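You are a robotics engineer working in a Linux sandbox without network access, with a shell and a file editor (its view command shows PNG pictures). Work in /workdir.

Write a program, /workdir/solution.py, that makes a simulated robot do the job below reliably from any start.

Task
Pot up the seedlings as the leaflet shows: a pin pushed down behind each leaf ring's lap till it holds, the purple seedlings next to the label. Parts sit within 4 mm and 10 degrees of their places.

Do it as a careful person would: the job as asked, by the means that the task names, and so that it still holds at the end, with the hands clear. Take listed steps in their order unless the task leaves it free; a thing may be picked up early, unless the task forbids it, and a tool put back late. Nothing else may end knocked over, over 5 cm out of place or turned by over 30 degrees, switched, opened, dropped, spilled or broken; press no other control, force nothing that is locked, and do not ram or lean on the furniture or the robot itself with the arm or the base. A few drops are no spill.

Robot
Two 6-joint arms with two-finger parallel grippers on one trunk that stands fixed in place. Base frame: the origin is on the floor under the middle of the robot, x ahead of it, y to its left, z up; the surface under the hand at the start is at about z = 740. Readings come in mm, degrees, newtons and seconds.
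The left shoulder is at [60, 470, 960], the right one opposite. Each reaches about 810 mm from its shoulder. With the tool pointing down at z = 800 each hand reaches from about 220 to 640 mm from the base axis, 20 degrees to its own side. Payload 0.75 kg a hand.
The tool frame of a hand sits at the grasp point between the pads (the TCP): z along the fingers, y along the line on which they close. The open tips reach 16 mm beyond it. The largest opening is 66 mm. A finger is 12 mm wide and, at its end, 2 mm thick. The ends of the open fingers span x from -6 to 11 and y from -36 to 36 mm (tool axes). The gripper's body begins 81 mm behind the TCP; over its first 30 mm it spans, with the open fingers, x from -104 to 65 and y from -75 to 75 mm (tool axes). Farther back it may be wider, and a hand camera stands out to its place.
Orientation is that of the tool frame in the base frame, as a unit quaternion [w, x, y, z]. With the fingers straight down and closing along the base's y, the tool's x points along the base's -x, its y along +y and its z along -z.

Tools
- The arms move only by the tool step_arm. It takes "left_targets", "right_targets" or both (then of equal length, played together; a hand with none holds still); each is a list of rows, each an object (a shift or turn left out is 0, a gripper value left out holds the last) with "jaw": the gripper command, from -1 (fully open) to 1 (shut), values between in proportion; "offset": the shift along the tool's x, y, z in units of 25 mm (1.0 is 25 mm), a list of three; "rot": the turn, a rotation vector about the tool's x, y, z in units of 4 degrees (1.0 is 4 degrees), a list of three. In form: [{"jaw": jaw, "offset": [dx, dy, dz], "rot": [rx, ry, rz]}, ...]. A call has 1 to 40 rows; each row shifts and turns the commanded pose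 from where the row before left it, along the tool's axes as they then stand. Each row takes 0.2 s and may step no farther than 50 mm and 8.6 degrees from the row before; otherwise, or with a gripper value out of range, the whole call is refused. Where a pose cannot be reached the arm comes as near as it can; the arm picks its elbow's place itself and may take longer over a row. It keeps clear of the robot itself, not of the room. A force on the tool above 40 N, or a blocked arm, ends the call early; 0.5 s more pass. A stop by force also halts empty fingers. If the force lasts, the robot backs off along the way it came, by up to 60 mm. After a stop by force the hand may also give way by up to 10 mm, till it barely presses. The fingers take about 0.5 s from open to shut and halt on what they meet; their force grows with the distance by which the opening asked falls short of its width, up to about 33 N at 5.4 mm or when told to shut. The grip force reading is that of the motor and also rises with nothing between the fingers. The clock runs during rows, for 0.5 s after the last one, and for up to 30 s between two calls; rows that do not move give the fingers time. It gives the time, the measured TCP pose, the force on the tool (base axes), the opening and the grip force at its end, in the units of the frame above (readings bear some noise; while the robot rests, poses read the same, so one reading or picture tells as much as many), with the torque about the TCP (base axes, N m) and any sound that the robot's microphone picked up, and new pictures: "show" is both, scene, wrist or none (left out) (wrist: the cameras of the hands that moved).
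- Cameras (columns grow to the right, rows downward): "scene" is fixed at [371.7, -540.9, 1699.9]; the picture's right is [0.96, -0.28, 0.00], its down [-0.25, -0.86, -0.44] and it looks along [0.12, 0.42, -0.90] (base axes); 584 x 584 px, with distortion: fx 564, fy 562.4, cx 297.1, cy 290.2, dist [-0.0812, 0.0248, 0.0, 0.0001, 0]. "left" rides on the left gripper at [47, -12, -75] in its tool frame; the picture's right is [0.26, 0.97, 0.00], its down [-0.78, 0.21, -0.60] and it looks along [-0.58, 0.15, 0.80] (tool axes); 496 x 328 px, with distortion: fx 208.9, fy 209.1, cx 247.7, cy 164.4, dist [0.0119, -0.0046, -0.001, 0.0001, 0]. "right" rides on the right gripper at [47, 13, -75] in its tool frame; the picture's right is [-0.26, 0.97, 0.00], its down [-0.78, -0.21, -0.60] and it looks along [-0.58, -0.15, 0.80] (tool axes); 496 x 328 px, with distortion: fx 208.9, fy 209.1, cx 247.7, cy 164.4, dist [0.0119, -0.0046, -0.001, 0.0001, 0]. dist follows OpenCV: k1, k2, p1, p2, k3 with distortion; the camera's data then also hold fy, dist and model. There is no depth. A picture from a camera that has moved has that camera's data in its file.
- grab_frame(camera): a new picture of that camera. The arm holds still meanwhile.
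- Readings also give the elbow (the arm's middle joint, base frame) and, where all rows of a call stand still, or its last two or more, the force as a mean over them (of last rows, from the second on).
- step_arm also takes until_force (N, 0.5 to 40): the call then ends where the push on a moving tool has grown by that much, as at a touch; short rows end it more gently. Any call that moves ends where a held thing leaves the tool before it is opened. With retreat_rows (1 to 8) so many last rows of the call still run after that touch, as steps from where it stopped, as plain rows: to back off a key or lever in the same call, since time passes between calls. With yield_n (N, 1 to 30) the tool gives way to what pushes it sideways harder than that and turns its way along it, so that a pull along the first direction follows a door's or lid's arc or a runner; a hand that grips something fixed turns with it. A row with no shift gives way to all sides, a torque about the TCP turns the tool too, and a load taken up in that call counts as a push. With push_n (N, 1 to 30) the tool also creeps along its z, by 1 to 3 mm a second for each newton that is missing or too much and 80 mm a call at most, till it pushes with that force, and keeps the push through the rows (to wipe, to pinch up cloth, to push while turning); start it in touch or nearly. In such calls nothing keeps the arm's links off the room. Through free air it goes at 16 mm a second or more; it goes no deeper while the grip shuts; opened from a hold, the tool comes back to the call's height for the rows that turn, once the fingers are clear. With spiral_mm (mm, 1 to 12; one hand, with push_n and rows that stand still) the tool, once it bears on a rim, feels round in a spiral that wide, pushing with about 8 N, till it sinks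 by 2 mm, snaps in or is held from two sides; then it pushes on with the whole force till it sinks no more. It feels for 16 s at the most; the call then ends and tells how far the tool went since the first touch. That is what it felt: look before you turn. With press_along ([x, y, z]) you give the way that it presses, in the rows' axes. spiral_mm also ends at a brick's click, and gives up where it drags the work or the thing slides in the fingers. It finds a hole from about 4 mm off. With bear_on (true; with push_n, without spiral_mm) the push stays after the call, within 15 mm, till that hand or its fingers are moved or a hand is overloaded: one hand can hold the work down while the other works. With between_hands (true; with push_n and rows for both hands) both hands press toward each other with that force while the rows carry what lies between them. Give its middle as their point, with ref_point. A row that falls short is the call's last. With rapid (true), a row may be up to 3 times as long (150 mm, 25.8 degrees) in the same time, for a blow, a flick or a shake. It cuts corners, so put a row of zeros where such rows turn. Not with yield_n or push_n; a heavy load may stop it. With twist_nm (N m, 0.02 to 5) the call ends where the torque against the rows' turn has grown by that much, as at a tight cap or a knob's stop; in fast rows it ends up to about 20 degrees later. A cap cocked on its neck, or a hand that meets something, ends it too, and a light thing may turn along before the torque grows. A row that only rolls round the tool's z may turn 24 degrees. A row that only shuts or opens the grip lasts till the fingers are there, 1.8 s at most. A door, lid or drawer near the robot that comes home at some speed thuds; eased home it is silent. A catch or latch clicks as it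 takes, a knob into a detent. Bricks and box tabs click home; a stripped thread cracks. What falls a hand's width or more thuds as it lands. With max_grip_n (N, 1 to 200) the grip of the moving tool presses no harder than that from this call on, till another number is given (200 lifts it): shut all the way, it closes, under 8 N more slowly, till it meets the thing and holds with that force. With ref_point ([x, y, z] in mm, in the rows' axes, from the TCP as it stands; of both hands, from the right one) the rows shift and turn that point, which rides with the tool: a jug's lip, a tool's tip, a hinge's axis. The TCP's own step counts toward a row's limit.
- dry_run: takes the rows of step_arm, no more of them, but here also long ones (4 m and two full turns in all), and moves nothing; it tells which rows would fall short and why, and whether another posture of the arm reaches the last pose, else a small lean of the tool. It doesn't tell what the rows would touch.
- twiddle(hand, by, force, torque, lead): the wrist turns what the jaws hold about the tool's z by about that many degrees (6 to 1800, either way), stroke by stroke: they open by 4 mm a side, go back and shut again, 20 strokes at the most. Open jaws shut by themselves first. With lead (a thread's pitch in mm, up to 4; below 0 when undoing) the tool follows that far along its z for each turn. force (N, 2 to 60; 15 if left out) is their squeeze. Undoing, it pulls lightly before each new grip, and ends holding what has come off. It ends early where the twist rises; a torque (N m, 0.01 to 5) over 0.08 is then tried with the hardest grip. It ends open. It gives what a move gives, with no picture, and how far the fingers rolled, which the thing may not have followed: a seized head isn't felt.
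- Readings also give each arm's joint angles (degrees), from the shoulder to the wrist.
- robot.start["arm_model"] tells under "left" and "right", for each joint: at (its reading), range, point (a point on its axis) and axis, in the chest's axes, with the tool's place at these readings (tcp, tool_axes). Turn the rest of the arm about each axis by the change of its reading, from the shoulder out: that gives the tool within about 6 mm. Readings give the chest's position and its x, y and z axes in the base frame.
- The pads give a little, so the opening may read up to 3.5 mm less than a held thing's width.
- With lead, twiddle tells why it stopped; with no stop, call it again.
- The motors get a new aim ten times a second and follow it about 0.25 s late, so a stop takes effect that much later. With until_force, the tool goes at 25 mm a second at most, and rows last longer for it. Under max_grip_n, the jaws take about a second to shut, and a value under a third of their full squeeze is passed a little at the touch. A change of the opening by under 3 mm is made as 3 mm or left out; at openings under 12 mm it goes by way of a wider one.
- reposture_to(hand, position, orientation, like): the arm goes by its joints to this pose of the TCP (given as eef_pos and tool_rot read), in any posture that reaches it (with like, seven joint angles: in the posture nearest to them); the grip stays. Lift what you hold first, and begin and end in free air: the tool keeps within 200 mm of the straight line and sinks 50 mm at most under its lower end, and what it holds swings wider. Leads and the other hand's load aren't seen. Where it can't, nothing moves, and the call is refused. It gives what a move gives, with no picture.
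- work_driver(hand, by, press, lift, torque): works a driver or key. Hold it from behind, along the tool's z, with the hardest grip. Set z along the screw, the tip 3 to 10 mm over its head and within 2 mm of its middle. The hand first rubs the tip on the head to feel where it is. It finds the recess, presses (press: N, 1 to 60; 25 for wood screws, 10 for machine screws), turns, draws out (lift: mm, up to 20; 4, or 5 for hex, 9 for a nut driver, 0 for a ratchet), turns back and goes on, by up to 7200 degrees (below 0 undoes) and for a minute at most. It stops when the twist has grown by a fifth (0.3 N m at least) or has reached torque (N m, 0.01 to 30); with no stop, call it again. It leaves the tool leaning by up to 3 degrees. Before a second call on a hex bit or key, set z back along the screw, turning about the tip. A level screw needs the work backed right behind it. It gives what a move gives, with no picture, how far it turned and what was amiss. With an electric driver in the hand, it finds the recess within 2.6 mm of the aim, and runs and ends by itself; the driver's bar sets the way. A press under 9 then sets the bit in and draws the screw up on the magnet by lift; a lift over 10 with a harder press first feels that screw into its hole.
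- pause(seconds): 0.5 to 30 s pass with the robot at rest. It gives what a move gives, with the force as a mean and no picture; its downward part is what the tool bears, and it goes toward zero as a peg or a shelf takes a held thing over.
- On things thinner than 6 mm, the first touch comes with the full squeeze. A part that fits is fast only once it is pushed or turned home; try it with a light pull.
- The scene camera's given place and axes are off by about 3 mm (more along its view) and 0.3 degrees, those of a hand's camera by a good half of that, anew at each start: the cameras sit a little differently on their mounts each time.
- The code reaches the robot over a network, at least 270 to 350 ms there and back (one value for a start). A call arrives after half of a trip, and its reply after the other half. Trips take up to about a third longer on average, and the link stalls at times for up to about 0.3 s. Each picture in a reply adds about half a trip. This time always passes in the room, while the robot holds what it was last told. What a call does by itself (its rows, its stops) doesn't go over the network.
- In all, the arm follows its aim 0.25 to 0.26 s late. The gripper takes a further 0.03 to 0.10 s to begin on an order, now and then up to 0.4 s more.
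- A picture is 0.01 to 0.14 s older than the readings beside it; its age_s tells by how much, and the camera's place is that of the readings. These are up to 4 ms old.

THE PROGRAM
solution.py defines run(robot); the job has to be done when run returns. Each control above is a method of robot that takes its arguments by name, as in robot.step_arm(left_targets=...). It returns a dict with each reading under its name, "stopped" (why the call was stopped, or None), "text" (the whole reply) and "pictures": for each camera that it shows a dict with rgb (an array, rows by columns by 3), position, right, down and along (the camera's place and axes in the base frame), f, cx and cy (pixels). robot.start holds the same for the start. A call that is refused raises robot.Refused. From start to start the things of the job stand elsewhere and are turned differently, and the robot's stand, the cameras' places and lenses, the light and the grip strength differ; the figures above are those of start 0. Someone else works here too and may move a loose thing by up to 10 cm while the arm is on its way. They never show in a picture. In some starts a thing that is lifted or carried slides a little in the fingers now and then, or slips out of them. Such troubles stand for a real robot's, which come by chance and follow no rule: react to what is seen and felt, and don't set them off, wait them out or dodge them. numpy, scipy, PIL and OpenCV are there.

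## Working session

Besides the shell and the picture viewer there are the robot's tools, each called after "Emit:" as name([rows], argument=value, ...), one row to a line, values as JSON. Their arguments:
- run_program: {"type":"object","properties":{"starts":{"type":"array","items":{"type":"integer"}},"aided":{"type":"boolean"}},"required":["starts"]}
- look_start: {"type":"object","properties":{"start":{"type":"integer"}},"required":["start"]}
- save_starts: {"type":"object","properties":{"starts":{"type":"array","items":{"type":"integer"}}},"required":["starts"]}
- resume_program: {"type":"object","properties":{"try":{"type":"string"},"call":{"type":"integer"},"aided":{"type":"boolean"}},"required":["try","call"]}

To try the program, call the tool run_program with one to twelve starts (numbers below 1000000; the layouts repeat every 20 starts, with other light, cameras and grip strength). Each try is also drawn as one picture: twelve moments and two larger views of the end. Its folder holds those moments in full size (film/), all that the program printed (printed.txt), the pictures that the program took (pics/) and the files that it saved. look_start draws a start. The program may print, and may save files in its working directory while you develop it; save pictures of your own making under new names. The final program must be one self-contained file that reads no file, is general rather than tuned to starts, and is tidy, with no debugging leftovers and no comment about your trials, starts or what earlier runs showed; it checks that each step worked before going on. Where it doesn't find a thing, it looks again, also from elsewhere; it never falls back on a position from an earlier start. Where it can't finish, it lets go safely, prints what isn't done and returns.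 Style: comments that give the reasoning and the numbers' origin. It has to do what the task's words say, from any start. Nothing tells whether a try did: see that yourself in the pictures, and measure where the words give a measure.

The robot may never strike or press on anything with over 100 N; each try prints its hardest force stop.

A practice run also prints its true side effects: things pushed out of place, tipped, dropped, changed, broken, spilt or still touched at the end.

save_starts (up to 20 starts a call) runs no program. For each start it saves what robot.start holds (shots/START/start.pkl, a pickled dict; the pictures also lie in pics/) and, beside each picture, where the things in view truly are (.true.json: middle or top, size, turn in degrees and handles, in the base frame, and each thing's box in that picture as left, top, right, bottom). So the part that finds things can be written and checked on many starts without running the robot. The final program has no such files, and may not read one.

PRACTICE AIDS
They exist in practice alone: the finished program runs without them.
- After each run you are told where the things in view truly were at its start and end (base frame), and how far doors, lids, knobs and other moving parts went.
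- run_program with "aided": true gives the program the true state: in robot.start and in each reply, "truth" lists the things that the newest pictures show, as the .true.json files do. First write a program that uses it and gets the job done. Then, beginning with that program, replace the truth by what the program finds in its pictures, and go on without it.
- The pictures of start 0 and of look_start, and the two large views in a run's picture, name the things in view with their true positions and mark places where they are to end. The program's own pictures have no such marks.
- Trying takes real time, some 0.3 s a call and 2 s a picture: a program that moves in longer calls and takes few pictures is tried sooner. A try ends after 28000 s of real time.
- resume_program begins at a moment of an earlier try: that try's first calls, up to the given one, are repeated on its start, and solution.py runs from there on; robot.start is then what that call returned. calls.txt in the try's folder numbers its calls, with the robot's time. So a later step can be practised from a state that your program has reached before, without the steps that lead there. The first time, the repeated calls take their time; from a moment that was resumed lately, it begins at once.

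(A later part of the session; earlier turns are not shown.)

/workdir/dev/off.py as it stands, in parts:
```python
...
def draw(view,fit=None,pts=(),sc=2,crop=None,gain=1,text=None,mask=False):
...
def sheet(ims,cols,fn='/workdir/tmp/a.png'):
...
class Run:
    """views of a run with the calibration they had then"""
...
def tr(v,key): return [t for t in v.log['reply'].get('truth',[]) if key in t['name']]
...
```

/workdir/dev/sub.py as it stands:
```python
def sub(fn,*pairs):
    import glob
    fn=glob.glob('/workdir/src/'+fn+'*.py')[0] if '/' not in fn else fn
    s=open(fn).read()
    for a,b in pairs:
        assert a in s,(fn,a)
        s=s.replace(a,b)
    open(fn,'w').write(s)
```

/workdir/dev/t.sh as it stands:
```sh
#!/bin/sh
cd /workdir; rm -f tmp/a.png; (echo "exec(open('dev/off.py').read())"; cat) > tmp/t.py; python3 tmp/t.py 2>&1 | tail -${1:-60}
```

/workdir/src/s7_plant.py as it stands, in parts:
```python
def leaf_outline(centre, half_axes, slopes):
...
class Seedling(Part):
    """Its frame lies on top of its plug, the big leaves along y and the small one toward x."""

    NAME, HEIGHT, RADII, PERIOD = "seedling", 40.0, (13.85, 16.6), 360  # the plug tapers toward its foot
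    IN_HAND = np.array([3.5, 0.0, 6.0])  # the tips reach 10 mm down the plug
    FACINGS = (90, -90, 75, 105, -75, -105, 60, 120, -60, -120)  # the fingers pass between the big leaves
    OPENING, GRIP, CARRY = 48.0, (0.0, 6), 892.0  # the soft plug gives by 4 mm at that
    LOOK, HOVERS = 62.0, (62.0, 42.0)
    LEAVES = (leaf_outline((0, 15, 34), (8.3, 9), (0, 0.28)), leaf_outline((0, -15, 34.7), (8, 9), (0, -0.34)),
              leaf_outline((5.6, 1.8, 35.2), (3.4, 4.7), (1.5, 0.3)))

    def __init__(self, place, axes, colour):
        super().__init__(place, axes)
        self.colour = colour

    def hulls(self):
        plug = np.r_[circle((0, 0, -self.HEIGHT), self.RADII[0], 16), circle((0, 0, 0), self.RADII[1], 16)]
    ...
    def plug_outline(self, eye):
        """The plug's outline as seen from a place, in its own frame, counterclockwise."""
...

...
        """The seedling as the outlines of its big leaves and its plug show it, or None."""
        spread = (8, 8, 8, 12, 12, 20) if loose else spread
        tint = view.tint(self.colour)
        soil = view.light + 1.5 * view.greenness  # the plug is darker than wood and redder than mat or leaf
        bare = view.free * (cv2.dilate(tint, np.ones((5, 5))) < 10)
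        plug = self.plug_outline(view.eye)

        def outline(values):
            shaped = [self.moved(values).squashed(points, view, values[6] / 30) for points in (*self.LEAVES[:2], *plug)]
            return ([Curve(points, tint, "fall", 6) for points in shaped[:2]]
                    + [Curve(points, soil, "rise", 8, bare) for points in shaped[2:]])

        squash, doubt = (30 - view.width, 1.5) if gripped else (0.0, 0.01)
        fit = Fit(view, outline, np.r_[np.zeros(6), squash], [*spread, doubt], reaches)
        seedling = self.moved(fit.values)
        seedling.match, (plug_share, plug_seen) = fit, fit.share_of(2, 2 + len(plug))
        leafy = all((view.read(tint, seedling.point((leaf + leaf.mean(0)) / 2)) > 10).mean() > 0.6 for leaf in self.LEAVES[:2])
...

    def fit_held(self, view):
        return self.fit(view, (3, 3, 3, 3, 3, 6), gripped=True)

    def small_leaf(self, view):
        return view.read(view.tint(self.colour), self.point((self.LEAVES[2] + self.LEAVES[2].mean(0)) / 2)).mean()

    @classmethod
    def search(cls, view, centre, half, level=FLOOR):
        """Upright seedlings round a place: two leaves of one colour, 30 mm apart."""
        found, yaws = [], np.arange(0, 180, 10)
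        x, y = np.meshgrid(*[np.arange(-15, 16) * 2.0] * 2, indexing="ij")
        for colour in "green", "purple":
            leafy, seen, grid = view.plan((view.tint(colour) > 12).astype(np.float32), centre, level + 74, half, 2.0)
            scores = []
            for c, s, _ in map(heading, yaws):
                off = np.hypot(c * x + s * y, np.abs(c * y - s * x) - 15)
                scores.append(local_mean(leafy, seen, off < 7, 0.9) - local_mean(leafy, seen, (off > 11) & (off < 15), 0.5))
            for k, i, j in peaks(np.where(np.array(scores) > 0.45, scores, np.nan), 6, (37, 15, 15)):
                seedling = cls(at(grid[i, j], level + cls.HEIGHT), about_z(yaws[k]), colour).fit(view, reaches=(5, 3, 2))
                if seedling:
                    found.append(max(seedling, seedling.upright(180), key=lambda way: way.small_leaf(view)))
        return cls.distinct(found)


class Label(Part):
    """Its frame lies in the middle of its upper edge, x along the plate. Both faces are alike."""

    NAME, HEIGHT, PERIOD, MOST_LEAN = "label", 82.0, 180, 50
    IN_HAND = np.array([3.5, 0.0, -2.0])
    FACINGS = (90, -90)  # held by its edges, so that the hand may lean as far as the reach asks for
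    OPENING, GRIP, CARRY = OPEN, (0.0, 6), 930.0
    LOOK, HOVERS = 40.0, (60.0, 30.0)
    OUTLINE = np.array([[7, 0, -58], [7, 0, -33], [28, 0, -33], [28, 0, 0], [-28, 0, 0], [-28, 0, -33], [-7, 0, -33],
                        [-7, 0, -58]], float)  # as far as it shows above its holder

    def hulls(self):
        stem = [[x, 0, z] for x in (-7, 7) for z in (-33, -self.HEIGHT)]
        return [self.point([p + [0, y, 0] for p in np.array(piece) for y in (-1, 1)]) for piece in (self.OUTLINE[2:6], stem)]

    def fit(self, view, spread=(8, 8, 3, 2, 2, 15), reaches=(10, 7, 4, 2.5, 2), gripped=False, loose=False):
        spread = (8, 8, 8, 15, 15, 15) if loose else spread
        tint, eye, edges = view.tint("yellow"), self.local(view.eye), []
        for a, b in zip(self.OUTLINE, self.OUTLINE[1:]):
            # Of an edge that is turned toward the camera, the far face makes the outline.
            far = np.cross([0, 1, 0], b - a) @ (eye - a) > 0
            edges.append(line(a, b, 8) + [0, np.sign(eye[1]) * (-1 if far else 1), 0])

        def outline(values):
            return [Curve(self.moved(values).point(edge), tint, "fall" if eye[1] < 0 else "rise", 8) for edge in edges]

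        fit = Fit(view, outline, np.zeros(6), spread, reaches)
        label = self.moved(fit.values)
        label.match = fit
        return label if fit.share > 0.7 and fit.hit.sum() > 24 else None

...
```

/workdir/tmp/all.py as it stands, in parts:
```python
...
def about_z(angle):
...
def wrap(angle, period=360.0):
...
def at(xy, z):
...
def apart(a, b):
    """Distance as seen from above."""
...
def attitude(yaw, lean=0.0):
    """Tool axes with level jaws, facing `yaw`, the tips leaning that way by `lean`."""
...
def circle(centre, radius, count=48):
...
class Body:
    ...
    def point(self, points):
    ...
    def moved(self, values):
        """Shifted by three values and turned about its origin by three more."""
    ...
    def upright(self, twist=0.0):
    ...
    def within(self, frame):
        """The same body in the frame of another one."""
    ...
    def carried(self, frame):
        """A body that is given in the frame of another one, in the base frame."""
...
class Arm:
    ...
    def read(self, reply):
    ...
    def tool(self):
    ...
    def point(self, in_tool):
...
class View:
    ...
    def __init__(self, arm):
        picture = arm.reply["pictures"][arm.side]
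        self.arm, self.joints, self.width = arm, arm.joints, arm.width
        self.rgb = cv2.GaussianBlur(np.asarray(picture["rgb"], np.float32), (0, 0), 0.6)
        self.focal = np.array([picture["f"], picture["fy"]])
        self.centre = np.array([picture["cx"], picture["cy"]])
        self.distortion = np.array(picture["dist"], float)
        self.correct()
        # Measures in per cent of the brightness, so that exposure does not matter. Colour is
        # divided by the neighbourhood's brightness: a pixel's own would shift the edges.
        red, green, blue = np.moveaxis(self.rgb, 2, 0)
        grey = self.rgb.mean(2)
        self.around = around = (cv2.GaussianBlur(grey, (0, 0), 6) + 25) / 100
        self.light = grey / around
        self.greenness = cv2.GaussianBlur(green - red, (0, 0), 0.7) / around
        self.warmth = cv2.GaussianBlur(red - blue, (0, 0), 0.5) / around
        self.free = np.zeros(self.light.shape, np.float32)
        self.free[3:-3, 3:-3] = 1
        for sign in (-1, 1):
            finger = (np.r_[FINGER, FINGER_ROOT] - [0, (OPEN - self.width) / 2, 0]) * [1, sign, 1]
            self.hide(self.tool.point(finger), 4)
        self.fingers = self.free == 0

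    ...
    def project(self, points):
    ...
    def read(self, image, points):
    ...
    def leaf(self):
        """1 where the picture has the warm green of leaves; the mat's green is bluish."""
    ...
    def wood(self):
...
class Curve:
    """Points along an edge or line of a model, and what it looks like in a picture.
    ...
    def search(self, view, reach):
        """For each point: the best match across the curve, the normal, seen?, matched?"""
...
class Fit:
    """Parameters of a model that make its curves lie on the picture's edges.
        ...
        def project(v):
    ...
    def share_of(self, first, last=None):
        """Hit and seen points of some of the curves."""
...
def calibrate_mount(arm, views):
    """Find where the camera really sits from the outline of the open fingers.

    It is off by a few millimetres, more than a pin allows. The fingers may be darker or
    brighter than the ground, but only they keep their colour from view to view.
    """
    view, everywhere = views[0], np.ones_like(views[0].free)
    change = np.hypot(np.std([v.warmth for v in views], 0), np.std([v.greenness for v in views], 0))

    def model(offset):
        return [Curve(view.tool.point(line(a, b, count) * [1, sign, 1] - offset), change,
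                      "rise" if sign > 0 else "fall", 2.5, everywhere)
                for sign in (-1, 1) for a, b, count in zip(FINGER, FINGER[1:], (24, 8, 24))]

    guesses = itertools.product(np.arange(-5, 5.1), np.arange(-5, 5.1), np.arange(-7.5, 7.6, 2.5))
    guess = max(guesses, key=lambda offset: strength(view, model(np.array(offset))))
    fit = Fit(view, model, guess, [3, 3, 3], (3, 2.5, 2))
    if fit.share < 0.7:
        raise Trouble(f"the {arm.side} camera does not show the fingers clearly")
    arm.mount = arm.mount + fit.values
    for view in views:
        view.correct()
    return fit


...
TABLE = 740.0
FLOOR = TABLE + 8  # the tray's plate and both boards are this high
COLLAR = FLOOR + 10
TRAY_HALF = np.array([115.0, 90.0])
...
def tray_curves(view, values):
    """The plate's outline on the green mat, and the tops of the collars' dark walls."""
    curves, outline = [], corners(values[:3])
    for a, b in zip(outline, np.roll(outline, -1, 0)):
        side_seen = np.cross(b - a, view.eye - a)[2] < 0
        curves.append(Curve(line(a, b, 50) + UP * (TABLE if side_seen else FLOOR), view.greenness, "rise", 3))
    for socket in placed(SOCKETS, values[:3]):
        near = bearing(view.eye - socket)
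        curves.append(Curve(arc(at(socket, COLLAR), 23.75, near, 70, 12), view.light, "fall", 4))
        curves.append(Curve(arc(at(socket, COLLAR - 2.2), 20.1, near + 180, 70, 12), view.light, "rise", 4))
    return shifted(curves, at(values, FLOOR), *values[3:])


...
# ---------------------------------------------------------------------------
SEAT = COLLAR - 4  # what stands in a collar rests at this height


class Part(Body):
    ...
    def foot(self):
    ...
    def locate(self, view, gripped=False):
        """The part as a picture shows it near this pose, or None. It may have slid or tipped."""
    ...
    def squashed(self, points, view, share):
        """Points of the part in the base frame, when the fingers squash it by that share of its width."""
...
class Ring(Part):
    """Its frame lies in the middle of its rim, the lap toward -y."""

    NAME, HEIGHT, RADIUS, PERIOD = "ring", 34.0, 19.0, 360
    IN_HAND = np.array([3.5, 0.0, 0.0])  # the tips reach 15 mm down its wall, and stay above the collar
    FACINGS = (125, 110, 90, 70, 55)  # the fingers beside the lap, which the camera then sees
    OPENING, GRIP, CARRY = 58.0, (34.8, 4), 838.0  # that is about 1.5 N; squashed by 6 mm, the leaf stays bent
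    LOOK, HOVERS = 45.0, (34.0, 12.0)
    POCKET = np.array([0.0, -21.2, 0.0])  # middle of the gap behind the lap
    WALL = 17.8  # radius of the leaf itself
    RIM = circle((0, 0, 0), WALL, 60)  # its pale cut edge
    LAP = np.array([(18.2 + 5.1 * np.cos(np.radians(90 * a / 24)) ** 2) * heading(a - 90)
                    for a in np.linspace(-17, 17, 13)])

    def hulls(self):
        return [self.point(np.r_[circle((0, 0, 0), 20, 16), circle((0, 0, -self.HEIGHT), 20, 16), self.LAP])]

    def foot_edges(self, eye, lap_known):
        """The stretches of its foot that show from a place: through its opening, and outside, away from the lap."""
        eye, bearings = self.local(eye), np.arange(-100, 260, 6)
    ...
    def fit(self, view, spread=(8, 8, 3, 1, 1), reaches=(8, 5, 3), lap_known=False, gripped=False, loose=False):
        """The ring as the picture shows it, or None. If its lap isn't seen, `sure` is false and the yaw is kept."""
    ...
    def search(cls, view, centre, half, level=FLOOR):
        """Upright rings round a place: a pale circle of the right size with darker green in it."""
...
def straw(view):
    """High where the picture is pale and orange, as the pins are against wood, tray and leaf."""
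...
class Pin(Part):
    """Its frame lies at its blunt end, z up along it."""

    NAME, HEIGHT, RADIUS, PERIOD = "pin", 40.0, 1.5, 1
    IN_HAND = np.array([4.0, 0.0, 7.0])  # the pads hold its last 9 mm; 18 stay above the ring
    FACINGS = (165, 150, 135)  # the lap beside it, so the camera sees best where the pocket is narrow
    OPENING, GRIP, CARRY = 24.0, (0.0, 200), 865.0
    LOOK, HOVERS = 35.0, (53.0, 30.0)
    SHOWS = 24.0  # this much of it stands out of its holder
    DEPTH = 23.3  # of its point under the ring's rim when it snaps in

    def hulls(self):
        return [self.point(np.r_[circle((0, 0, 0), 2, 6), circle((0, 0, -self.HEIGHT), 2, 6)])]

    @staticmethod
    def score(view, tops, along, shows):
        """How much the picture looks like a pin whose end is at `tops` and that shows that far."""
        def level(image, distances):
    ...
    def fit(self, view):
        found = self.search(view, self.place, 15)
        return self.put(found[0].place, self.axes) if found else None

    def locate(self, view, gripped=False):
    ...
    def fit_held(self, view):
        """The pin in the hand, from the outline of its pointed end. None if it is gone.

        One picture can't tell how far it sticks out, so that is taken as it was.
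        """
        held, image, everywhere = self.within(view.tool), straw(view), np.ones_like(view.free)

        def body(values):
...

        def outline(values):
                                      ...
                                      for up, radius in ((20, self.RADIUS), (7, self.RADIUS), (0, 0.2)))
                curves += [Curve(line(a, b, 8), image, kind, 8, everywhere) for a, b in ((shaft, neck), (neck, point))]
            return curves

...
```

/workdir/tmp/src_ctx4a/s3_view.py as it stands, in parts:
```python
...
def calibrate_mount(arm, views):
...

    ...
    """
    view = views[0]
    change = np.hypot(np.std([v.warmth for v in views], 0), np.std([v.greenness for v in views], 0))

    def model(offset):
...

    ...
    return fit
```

View /workdir/tmp/a.png

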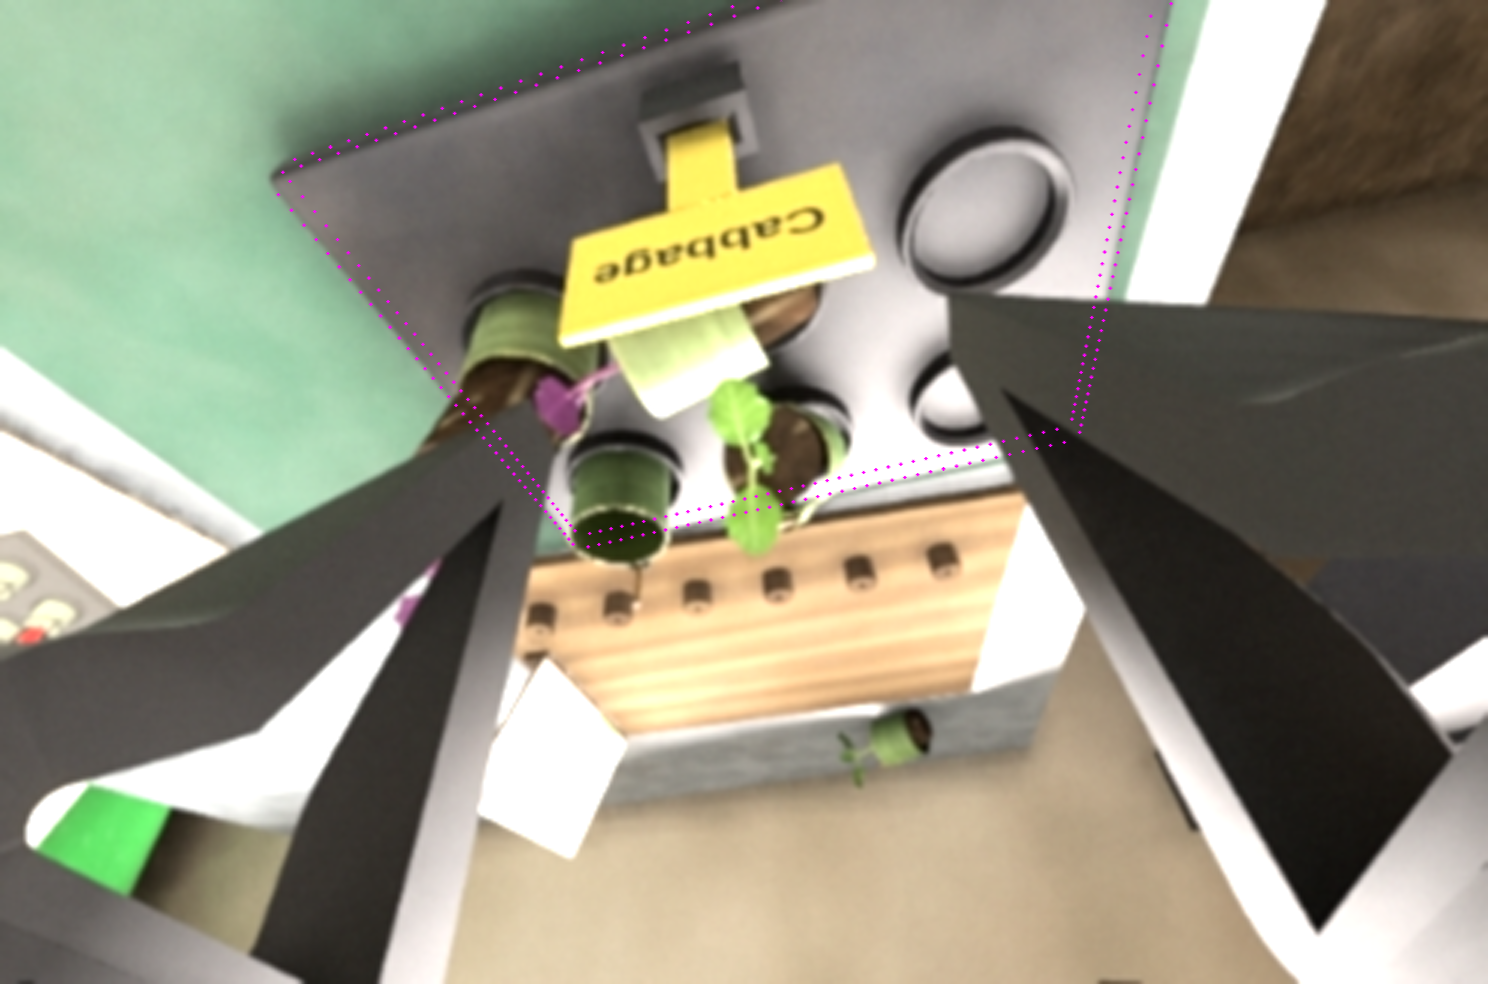

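```bash
cd /workdir && cat >> dev/off.py <<'E'
def multi(views,model,guess,spread,reaches=(6,4,2.5,2,2)):
    x=np.array(guess,float);spread=np.array(spread,float)
    for reach in reaches:
        A=[];b=[]
        for v in views:
            pr=lambda y:v.project(np.concatenate([c.points for c in model(v,y)]))
            f,nn,seen,m=(np.concatenate(p) for p in zip(*(c.search(v,reach) for c in model(v,x))))
            h=pr(x);A.append(np.array([((pr(x+d)-h)*nn).sum(1)/.02 for d in np.eye(len(x))*.02]).T[m]);b.append(((f-h)*nn).sum(1)[m])
        A=np.vstack(A);b=np.concatenate(b);ch=np.zeros(len(x));sc=max(.4,reach/4)
        for _ in range(8):
            w=1/(1+((b-A@ch)/sc)**2)/(2*sc)**2;N=A.T@(A*w[:,None])+np.diag(spread**-2.);ch=np.linalg.solve(N,A.T@(w*b)+(guess-x)/spread**2)
        x=x+ch
    return x,np.sqrt(np.diag(np.linalg.inv(N))),np.median(np.abs(b-A@ch)),len(b)
E
dev/t.sh <<'E'
def tri(V,c,key):
    vs=[];rs=[]
    for v in V:
        T=[t for t in tr(v,'ring') if apart(t['centre'],c)<3 and abs(t['centre'][2]-c[2])<1.5]
        if T and np.linalg.norm(v.eye-c)<260:
            r=Ring(np.array(c)+[-2,-2,17],about_z(T[0]['yaw'])).fit(v)
            if r and r.sure: vs.append(v);rs.append(r)
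    if len(vs)<3: return
    r0=rs[0].upright()
    def model(v,x):
        r=r0.moved([*x[:3],0,0,0]);ed=list(r0.foot_edges(v.eye,True));lf=v.greenness+v.warmth/2
        return [Curve(r.point(circle((0,0,0),x[3],60)),v.light,'line',5)]+[Curve(r.point(p*[x[4]/17.8,x[4]/17.8,x[5]/34]),lf,k,3) for p,k in ed]
    x,e,med,n=multi(vs,model,[0,0,0,17.8,17.8,34],[6]*6);print(key,c,len(vs),r0.place+x[:3],x[3:],e,'%.2f'%med)
for name in '031_start7','031_start0':
    R=Run(name);V=[R[n] for n,l in enumerate(R.log) if l['side']=='left' and n>17]
    for t in R.start['truth']:
        if 'ring' in t['name']: tri(V,t['centre'],'board')
    for t in tr(V[-3],'ring'): tri(V,t['centre'],'tray')
E
```

```text
board [365.0, 513.0, 765.0] 3 [370.29 513.68 779.77] [18.25 18.27 33.9 ] [0.1  0.16 0.35 0.08 0.12 0.38] 0.21
board [530.0, 521.0, 765.0] 3 [536.25 518.54 779.62] [18.28 18.25 33.77] [0.15 0.12 0.28 0.07 0.11 0.31] 0.30
tray [427.0, 86.0, 771.0] 9 [427.36  82.29 784.36] [18.17 17.66 33.24] [0.05 0.08 0.09 0.05 0.09 0.2 ] 0.32
tray [357.0, 83.0, 771.0] 8 [356.92  80.23 784.2 ] [18.22 18.37 34.86] [0.06 0.07 0.17 0.04 0.07 0.26] 0.23
tray [356.0, 153.0, 771.0] 4 [355.89 150.48 783.8 ] [18.35 18.01 33.52] [0.09 0.07 0.25 0.06 0.09 0.33] 0.29
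tray [497.0, 87.0, 771.0] 5 [496.86  83.32 784.56] [17.98 16.9  31.28] [0.12 0.14 0.18 0.06 0.14 0.29] 0.26
board [373.0, 390.0, 765.0] 4 [375.18 388.68 780.32] [18.29 18.17 33.57] [0.1  0.12 0.16 0.07 0.12 0.24] 0.31
board [369.0, 315.0, 765.0] 4 [369.8  310.52 780.65] [18.5  18.53 34.38] [0.07 0.08 0.17 0.07 0.09 0.3 ] 0.38
board [539.0, 382.0, 765.0] 5 [540.25 377.75 779.65] [18.31 18.08 33.62] [0.09 0.12 0.18 0.06 0.1  0.23] 0.44
tray [360.0, 122.0, 771.0] 3 [358.32 116.54 785.28] [18.12 18.   34.51] [0.1  0.08 0.26 0.07 0.09 0.35] 0.27
tray [364.0, 51.0, 771.0] 7 [361.62  45.72 785.15] [18.3  18.07 34.25] [0.06 0.08 0.15 0.05 0.08 0.26] 0.38
tray [435.0, 54.0, 771.0] 7 [431.51  48.88 785.13] [18.34 17.86 34.23] [0.08 0.12 0.13 0.07 0.12 0.27] 0.55
```

```bash
cd /workdir && python3 - <<'E'
exec(open('dev/sub.py').read())
sub('s4',("""FLOOR = TABLE + 8  # the tray's plate and both boards are this high
COLLAR = FLOOR + 10""","""BOARD = TABLE + 8  # top of both boards
PLATE = TABLE + 12  # top of the tray's plate, whose edge is 8 mm thick
COLLAR = PLATE + 10
SEAT = PLATE + 2  # what stands in a collar rests at this height"""),
("UP * (TABLE if side_seen else FLOOR)","UP * (PLATE - 8 * side_seen)"),("FLOOR","PLATE"),
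("at(socket, COLLAR), 23.75","at(socket, COLLAR - 0.3), 23.75"),("COLLAR - 2.2), 20.1","COLLAR - 2.5), 20.25"))
sub('s5',("SEAT = COLLAR - 4  # what stands in a collar rests at this height\n\n",""),("level=FLOOR","level=BOARD"),
("WALL = 17.8","WALL = 18.25"),("-21.2","-21.8"),("(18.2 + 5.1 *","(18.7 + 5.25 *"),("LOOK, HOVERS = 45.0, (34.0, 12.0)","LOOK, HOVERS = 45.0, (38.0, 16.0)"),("(34.8, 4), 838.0","(34.8, 4), 842.0"))
sub('s6',("level=FLOOR","level=BOARD"),("DEPTH = 23.3","DEPTH = 22.0"),("(53.0, 30.0)","(54.0, 30.0)"),("self.search(view, self.place, 15)","self.search(view, self.place, 15, self.foot[2])"))
sub('s8',("FLOOR","PLATE"))
sub('s9',("FLOOR","BOARD"))
s=open('src/s7_plant.py').read()
a=s.index('    def fit(self, view, spread=(8, 8, 3, 1, 1, 20)');b=s.index('    def small_leaf')
s=s[:a]+'''    def fit(self, view, spread=(8, 8, 3, 1, 1, 20), reaches=(9, 6, 4, 2.5, 2), gripped=False, loose=False):
        """The seedling as the outlines of its big leaves and its plug show it, or None."""
        spread = (8, 8, 8, 12, 12, 20) if loose else spread
        tint, plug = view.tint(self.colour), self.plug_outline(view.eye)
        plug = plug[:1] if self.potted else plug
        # The plug is darker than wood, and redder than mat, tray or ring.
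        on_wood = view.read(view.wood(), self.point(np.concatenate(plug) * [1.4, 1.4, 1])).mean() > 0.4
        soil = 1.5 * view.greenness + view.light * on_wood
        bare = view.free * (cv2.dilate(tint, np.ones((5, 5))) < 10)
        front = view.whole if gripped else None  # the leaves are then in front of the fingers

        def outline(values):
            shaped = [self.moved(values).squashed(points, view, values[6] / 30) for points in (*self.LEAVES[:2], *plug)]
            return ([Curve(points, tint, "fall", 6, front) for points in shaped[:2]]
                    + [Curve(points, soil, "rise", 6, bare) for points in shaped[2:]])

        squash, doubt = (31 - view.width, 1.5) if gripped else (0.0, 0.01)
        fit = Fit(view, outline, np.r_[np.zeros(6), squash], [*spread, doubt], reaches)
        seedling = self.moved(fit.values)
        seedling.match, (plug_share, plug_seen) = fit, fit.share_of(2, 2 + len(plug))
        leafy = all((view.read(tint, seedling.point((leaf + leaf.mean(0)) / 2)) > 10).mean() > 0.5 for leaf in self.LEAVES[:2])
        return seedling if leafy and fit.share_of(0, 2)[0] > 0.25 and plug_share * plug_seen >= 8 else None

    def fit_held(self, view):
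        return self.fit(view, (3, 3, 3, 3, 3, 4), gripped=True)

'''+s[b:]
s=s.replace("level=FLOOR","level=BOARD").replace("(13.85, 16.6)","(13.7, 16.35)")
s=s.replace("leaf_outline((0, 15, 34), (8.3, 9), (0, 0.28)), leaf_outline((0, -15, 34.7), (8, 9), (0, -0.34))","leaf_outline((0, 14.8, 33.7), (8.3, 9), (0, 0.28)), leaf_outline((0, -15, 34.3), (8, 9), (0, -0.34))")
s=s.replace('''    def __init__(self, place, axes, colour):
        super().__init__(place, axes)
        self.colour = colour''','''    def __init__(self, place, axes, colour, potted=False):
        super().__init__(place, axes)
        self.colour, self.potted = colour, potted  # a ring hides all but the top of the plug''')
s=s.replace('''[[7, 0, -58], [7, 0, -33], [28, 0, -33], [28, 0, 0], [-28, 0, 0], [-28, 0, -33], [-7, 0, -33],
                        [-7, 0, -58]], float)''','''[[6.7, 0, -58], [6.7, 0, -31], [27.7, 0, -31], [27.7, 0, 0], [-27.7, 0, 0], [-27.7, 0, -31],
                        [-6.7, 0, -31], [-6.7, 0, -58]])''').replace("for z in (-33, -self.HEIGHT)","for z in (-31, -self.HEIGHT)")
s=s.replace("np.sign(eye[1]) * (-1 if far else 1), 0]","np.sign(eye[1]) * (-1.2 if far else 1.2), 0]")
open('src/s7_plant.py','w').write(s)
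sub('s3',('''        self.free = np.zeros(self.light.shape, np.float32)
        self.free[3:-3, 3:-3] = 1
''','''        self.whole = np.zeros(self.light.shape, np.float32)
        self.whole[3:-3, 3:-3] = 1
        self.free = self.whole.copy()
'''),("    view, everywhere = views[0], np.ones_like(views[0].free)\n","    view = views[0]\n"),("2.5, everywhere)","2.5, view.whole)"))
sub('s6',("held, image, everywhere = self.within(view.tool), straw(view), np.ones_like(view.free)","held, image = self.within(view.tool), straw(view)"),("8, everywhere)","8, view.whole)"))
E
dev/t.sh <<'E'
R=Run('033_start0');ims=[]
for n,l in enumerate(R.log):
    if n<62 or n>150: continue
    v=R[n];T=tr(v,'seedl')
    if 'carry' in l['tag'] and 20<v.width<30:
        t=min(T,key=lambda t:np.linalg.norm(t['centre']-v.tool.place));kind='held'
        s=Seedling(np.array([3.5,0,6]),attitude(90,3).T,t['name'].split()[0]).carried(v.tool);s=max([s,s.upright(180)],key=lambda s:-abs(wrap(s.yaw-t['yaw'])));f=s.locate(v,True)
    elif 'let_go' in l['tag'] or 'take' in l['tag']:
        t=min(T,key=lambda t:apart(t['centre'],v.tool.place));kind='stand'
        if t['tilt']>5: continue
        s=Seedling(np.array(t['centre'])+[0,0,-5],about_z(t['yaw']),t['name'].split()[0],t['centre'][2]>792);f=s.locate(v)
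    else: continue
    print(n,l['side'][0],kind,t['centre'][2],f and ((f.place-t['centre']+[0,0,5]).round(1),round(wrap(f.yaw-t['yaw'])),round(f.tilt),t['tilt'],round(f.match.share,2)))
    if f and len(ims)<8 and (kind=='held' or s.potted): ims.append(draw(v,f.match,sc=1.7,crop=(150,0,360,300),gain=1.3,text=n))
sheet(ims,4)
E
```

```text
64 r stand 789.0 (array([ 4.9, -0. ,  0.3]), -1, 1, 0, np.float64(0.8))
65 r held 816.0 (array([1.4, 0.1, 0.7]), 0, 2, 1, np.float64(0.71))
66 r stand 781.0 (array([ 2. , -0.2, -0.2]), 0, 0, 0, np.float64(0.84))
67 l stand 781.0 (array([-1.8, -2.1,  1. ]), 0, 0, 0, np.float64(0.87))
68 l held 862.0 (array([-2. , -3.3,  1.6]), 2, 1, 0, np.float64(0.63))
69 l held 842.0 (array([-2.2, -2.7,  1.9]), 2, 1, 1, np.float64(0.64))
70 l stand 795.0 (array([-2.5, -2.5,  1. ]), -1, 0, 0, np.float64(0.8))
71 l stand 795.0 (array([-2.1, -2.6,  1.5]), -1, 0, 0, np.float64(0.79))
72 l held 858.0 (array([-2. , -2.1,  2.5]), -2, 1, 1, np.float64(0.76))
73 l held 841.0 (array([-2.2, -2. ,  2.5]), -1, 1, 1, np.float64(0.72))
74 l stand 795.0 (array([-1.6, -3. ,  1.4]), -1, 0, 0, np.float64(0.83))
75 l stand 795.0 (array([-1.6, -3.1,  1.1]), -1, 0, 0, np.float64(0.78))
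80 r stand 789.0 (array([ 4.4, -1.1, -0.2]), 1, 0, 0, np.float64(0.73))
81 r held 817.0 (array([ 1.5, -0.2,  0.7]), 0, 1, 0, np.float64(0.72))
82 r stand 781.0 (array([ 1.5, -0.5, -0.4]), 1, 0, 0, np.float64(0.84))
83 l stand 781.0 (array([-2.7, -2.5,  0.7]), 0, 0, 0, np.float64(0.83))
84 l held 862.0 (array([-2.3, -2.4,  2.2]), 1, 1, 1, np.float64(0.68))
85 l held 841.0 (array([-2.3, -2.3,  2.4]), -1, 0, 0, np.float64(0.72))
88 r stand 789.0 (array([4. , 0.1, 0.2]), 1, 0, 0, np.float64(0.74))
89 r held 816.0 (array([ 1.2, -0.2,  1.1]), 0, 1, 1, np.float64(0.73))
90 r stand 781.0 (array([ 1.8, -0.8, -0.3]), 0, 1, 0, np.float64(0.87))
91 l stand 781.0 (array([-2.3, -2.8,  0.7]), -1, 0, 0, np.float64(0.87))
92 l held 861.0 (array([-1.2, -4.3,  1.4]), 0, 2, 1, np.float64(0.47))
93 l held 848.0 (array([-2.6, -2.7,  1.6]), -1, 6, 6, np.float64(0.47))
108 l stand 795.0 (array([-2.6, -2.2,  1.9]), -2, 1, 0, np.float64(0.76))
109 l stand 795.0 (array([-2. , -2.6,  1. ]), -1, 0, 0, np.float64(0.71))
110 l held 856.0 (array([-0.1, -5.4, -2.1]), 11, 4, 0, np.float64(0.44))
111 l held 840.0 (array([-0.4, -5. , -1.2]), 9, 4, 1, np.float64(0.43))
113 r stand 789.0 (array([4.4, 0.2, 0.5]), 1, 0, 0, np.float64(0.7))
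114 r held 817.0 (array([ 0.8, -0. ,  0.6]), 0, 1, 2, np.float64(0.73))
115 r stand 781.0 (array([ 1.6, -0.2, -0.2]), 0, 1, 0, np.float64(0.82))
116 l stand 781.0 (array([-2.4, -2.3,  0.7]), -1, 0, 0, np.float64(0.87))
117 l held 862.0 (array([-1.9, -2.3,  2.3]), -1, 1, 1, np.float64(0.69))
118 l held 840.0 (array([-2. , -2.3,  2.8]), -1, 0, 1, np.float64(0.64))
119 l stand 795.0 (array([-1.8, -2.4,  2. ]), -2, 0, 0, np.float64(0.82))
120 l stand 795.0 (array([-1.4, -3.3,  1.9]), -2, 0, 0, np.float64(0.81))
122 r stand 789.0 (array([ 3.4, -0.1,  0.2]), 1, 0, 0, np.float64(0.74))
123 r held 815.0 (array([0.9, 0.3, 1.1]), 1, 1, 1, np.float64(0.68))
124 r stand 781.0 (array([ 2.1,  0.1, -0. ]), 0, 1, 0, np.float64(0.82))
125 l stand 781.0 (array([-1.9, -2.2,  0.8]), -1, 0, 0, np.float64(0.86))
126 l held 862.0 (array([-2.9, -1.6,  4.2]), 5, 3, 2, np.float64(0.6))
127 l held 840.0 (array([-1.5, -3.2,  1.8]), 3, 1, 1, np.float64(0.62))
128 l stand 795.0 (array([-1.9, -2.8,  2. ]), -1, 0, 0, np.float64(0.82))
129 l stand 795.0 (array([-2. , -3. ,  2.4]), -1, 0, 0, np.float64(0.78))
130 l held 857.0 (array([-1.5, -2.1,  2.6]), -2, 1, 2, np.float64(0.57))
131 l held 839.0 (array([-1.6, -2.1,  2. ]), -1, 2, 2, np.float64(0.62))
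133 r stand 789.0 (array([ 4.5, -1.4,  0.2]), 0, 0, 0, np.float64(0.8))
134 r held 816.0 (array([ 1. , -0. ,  1.2]), 1, 1, 1, np.float64(0.69))
135 r stand 781.0 (array([ 2. , -0.1, -0.4]), 0, 0, 0, np.float64(0.86))
136 l stand 781.0 (array([-1.7, -2.5,  1. ]), -1, 0, 0, np.float64(0.85))
137 l held 862.0 None
```

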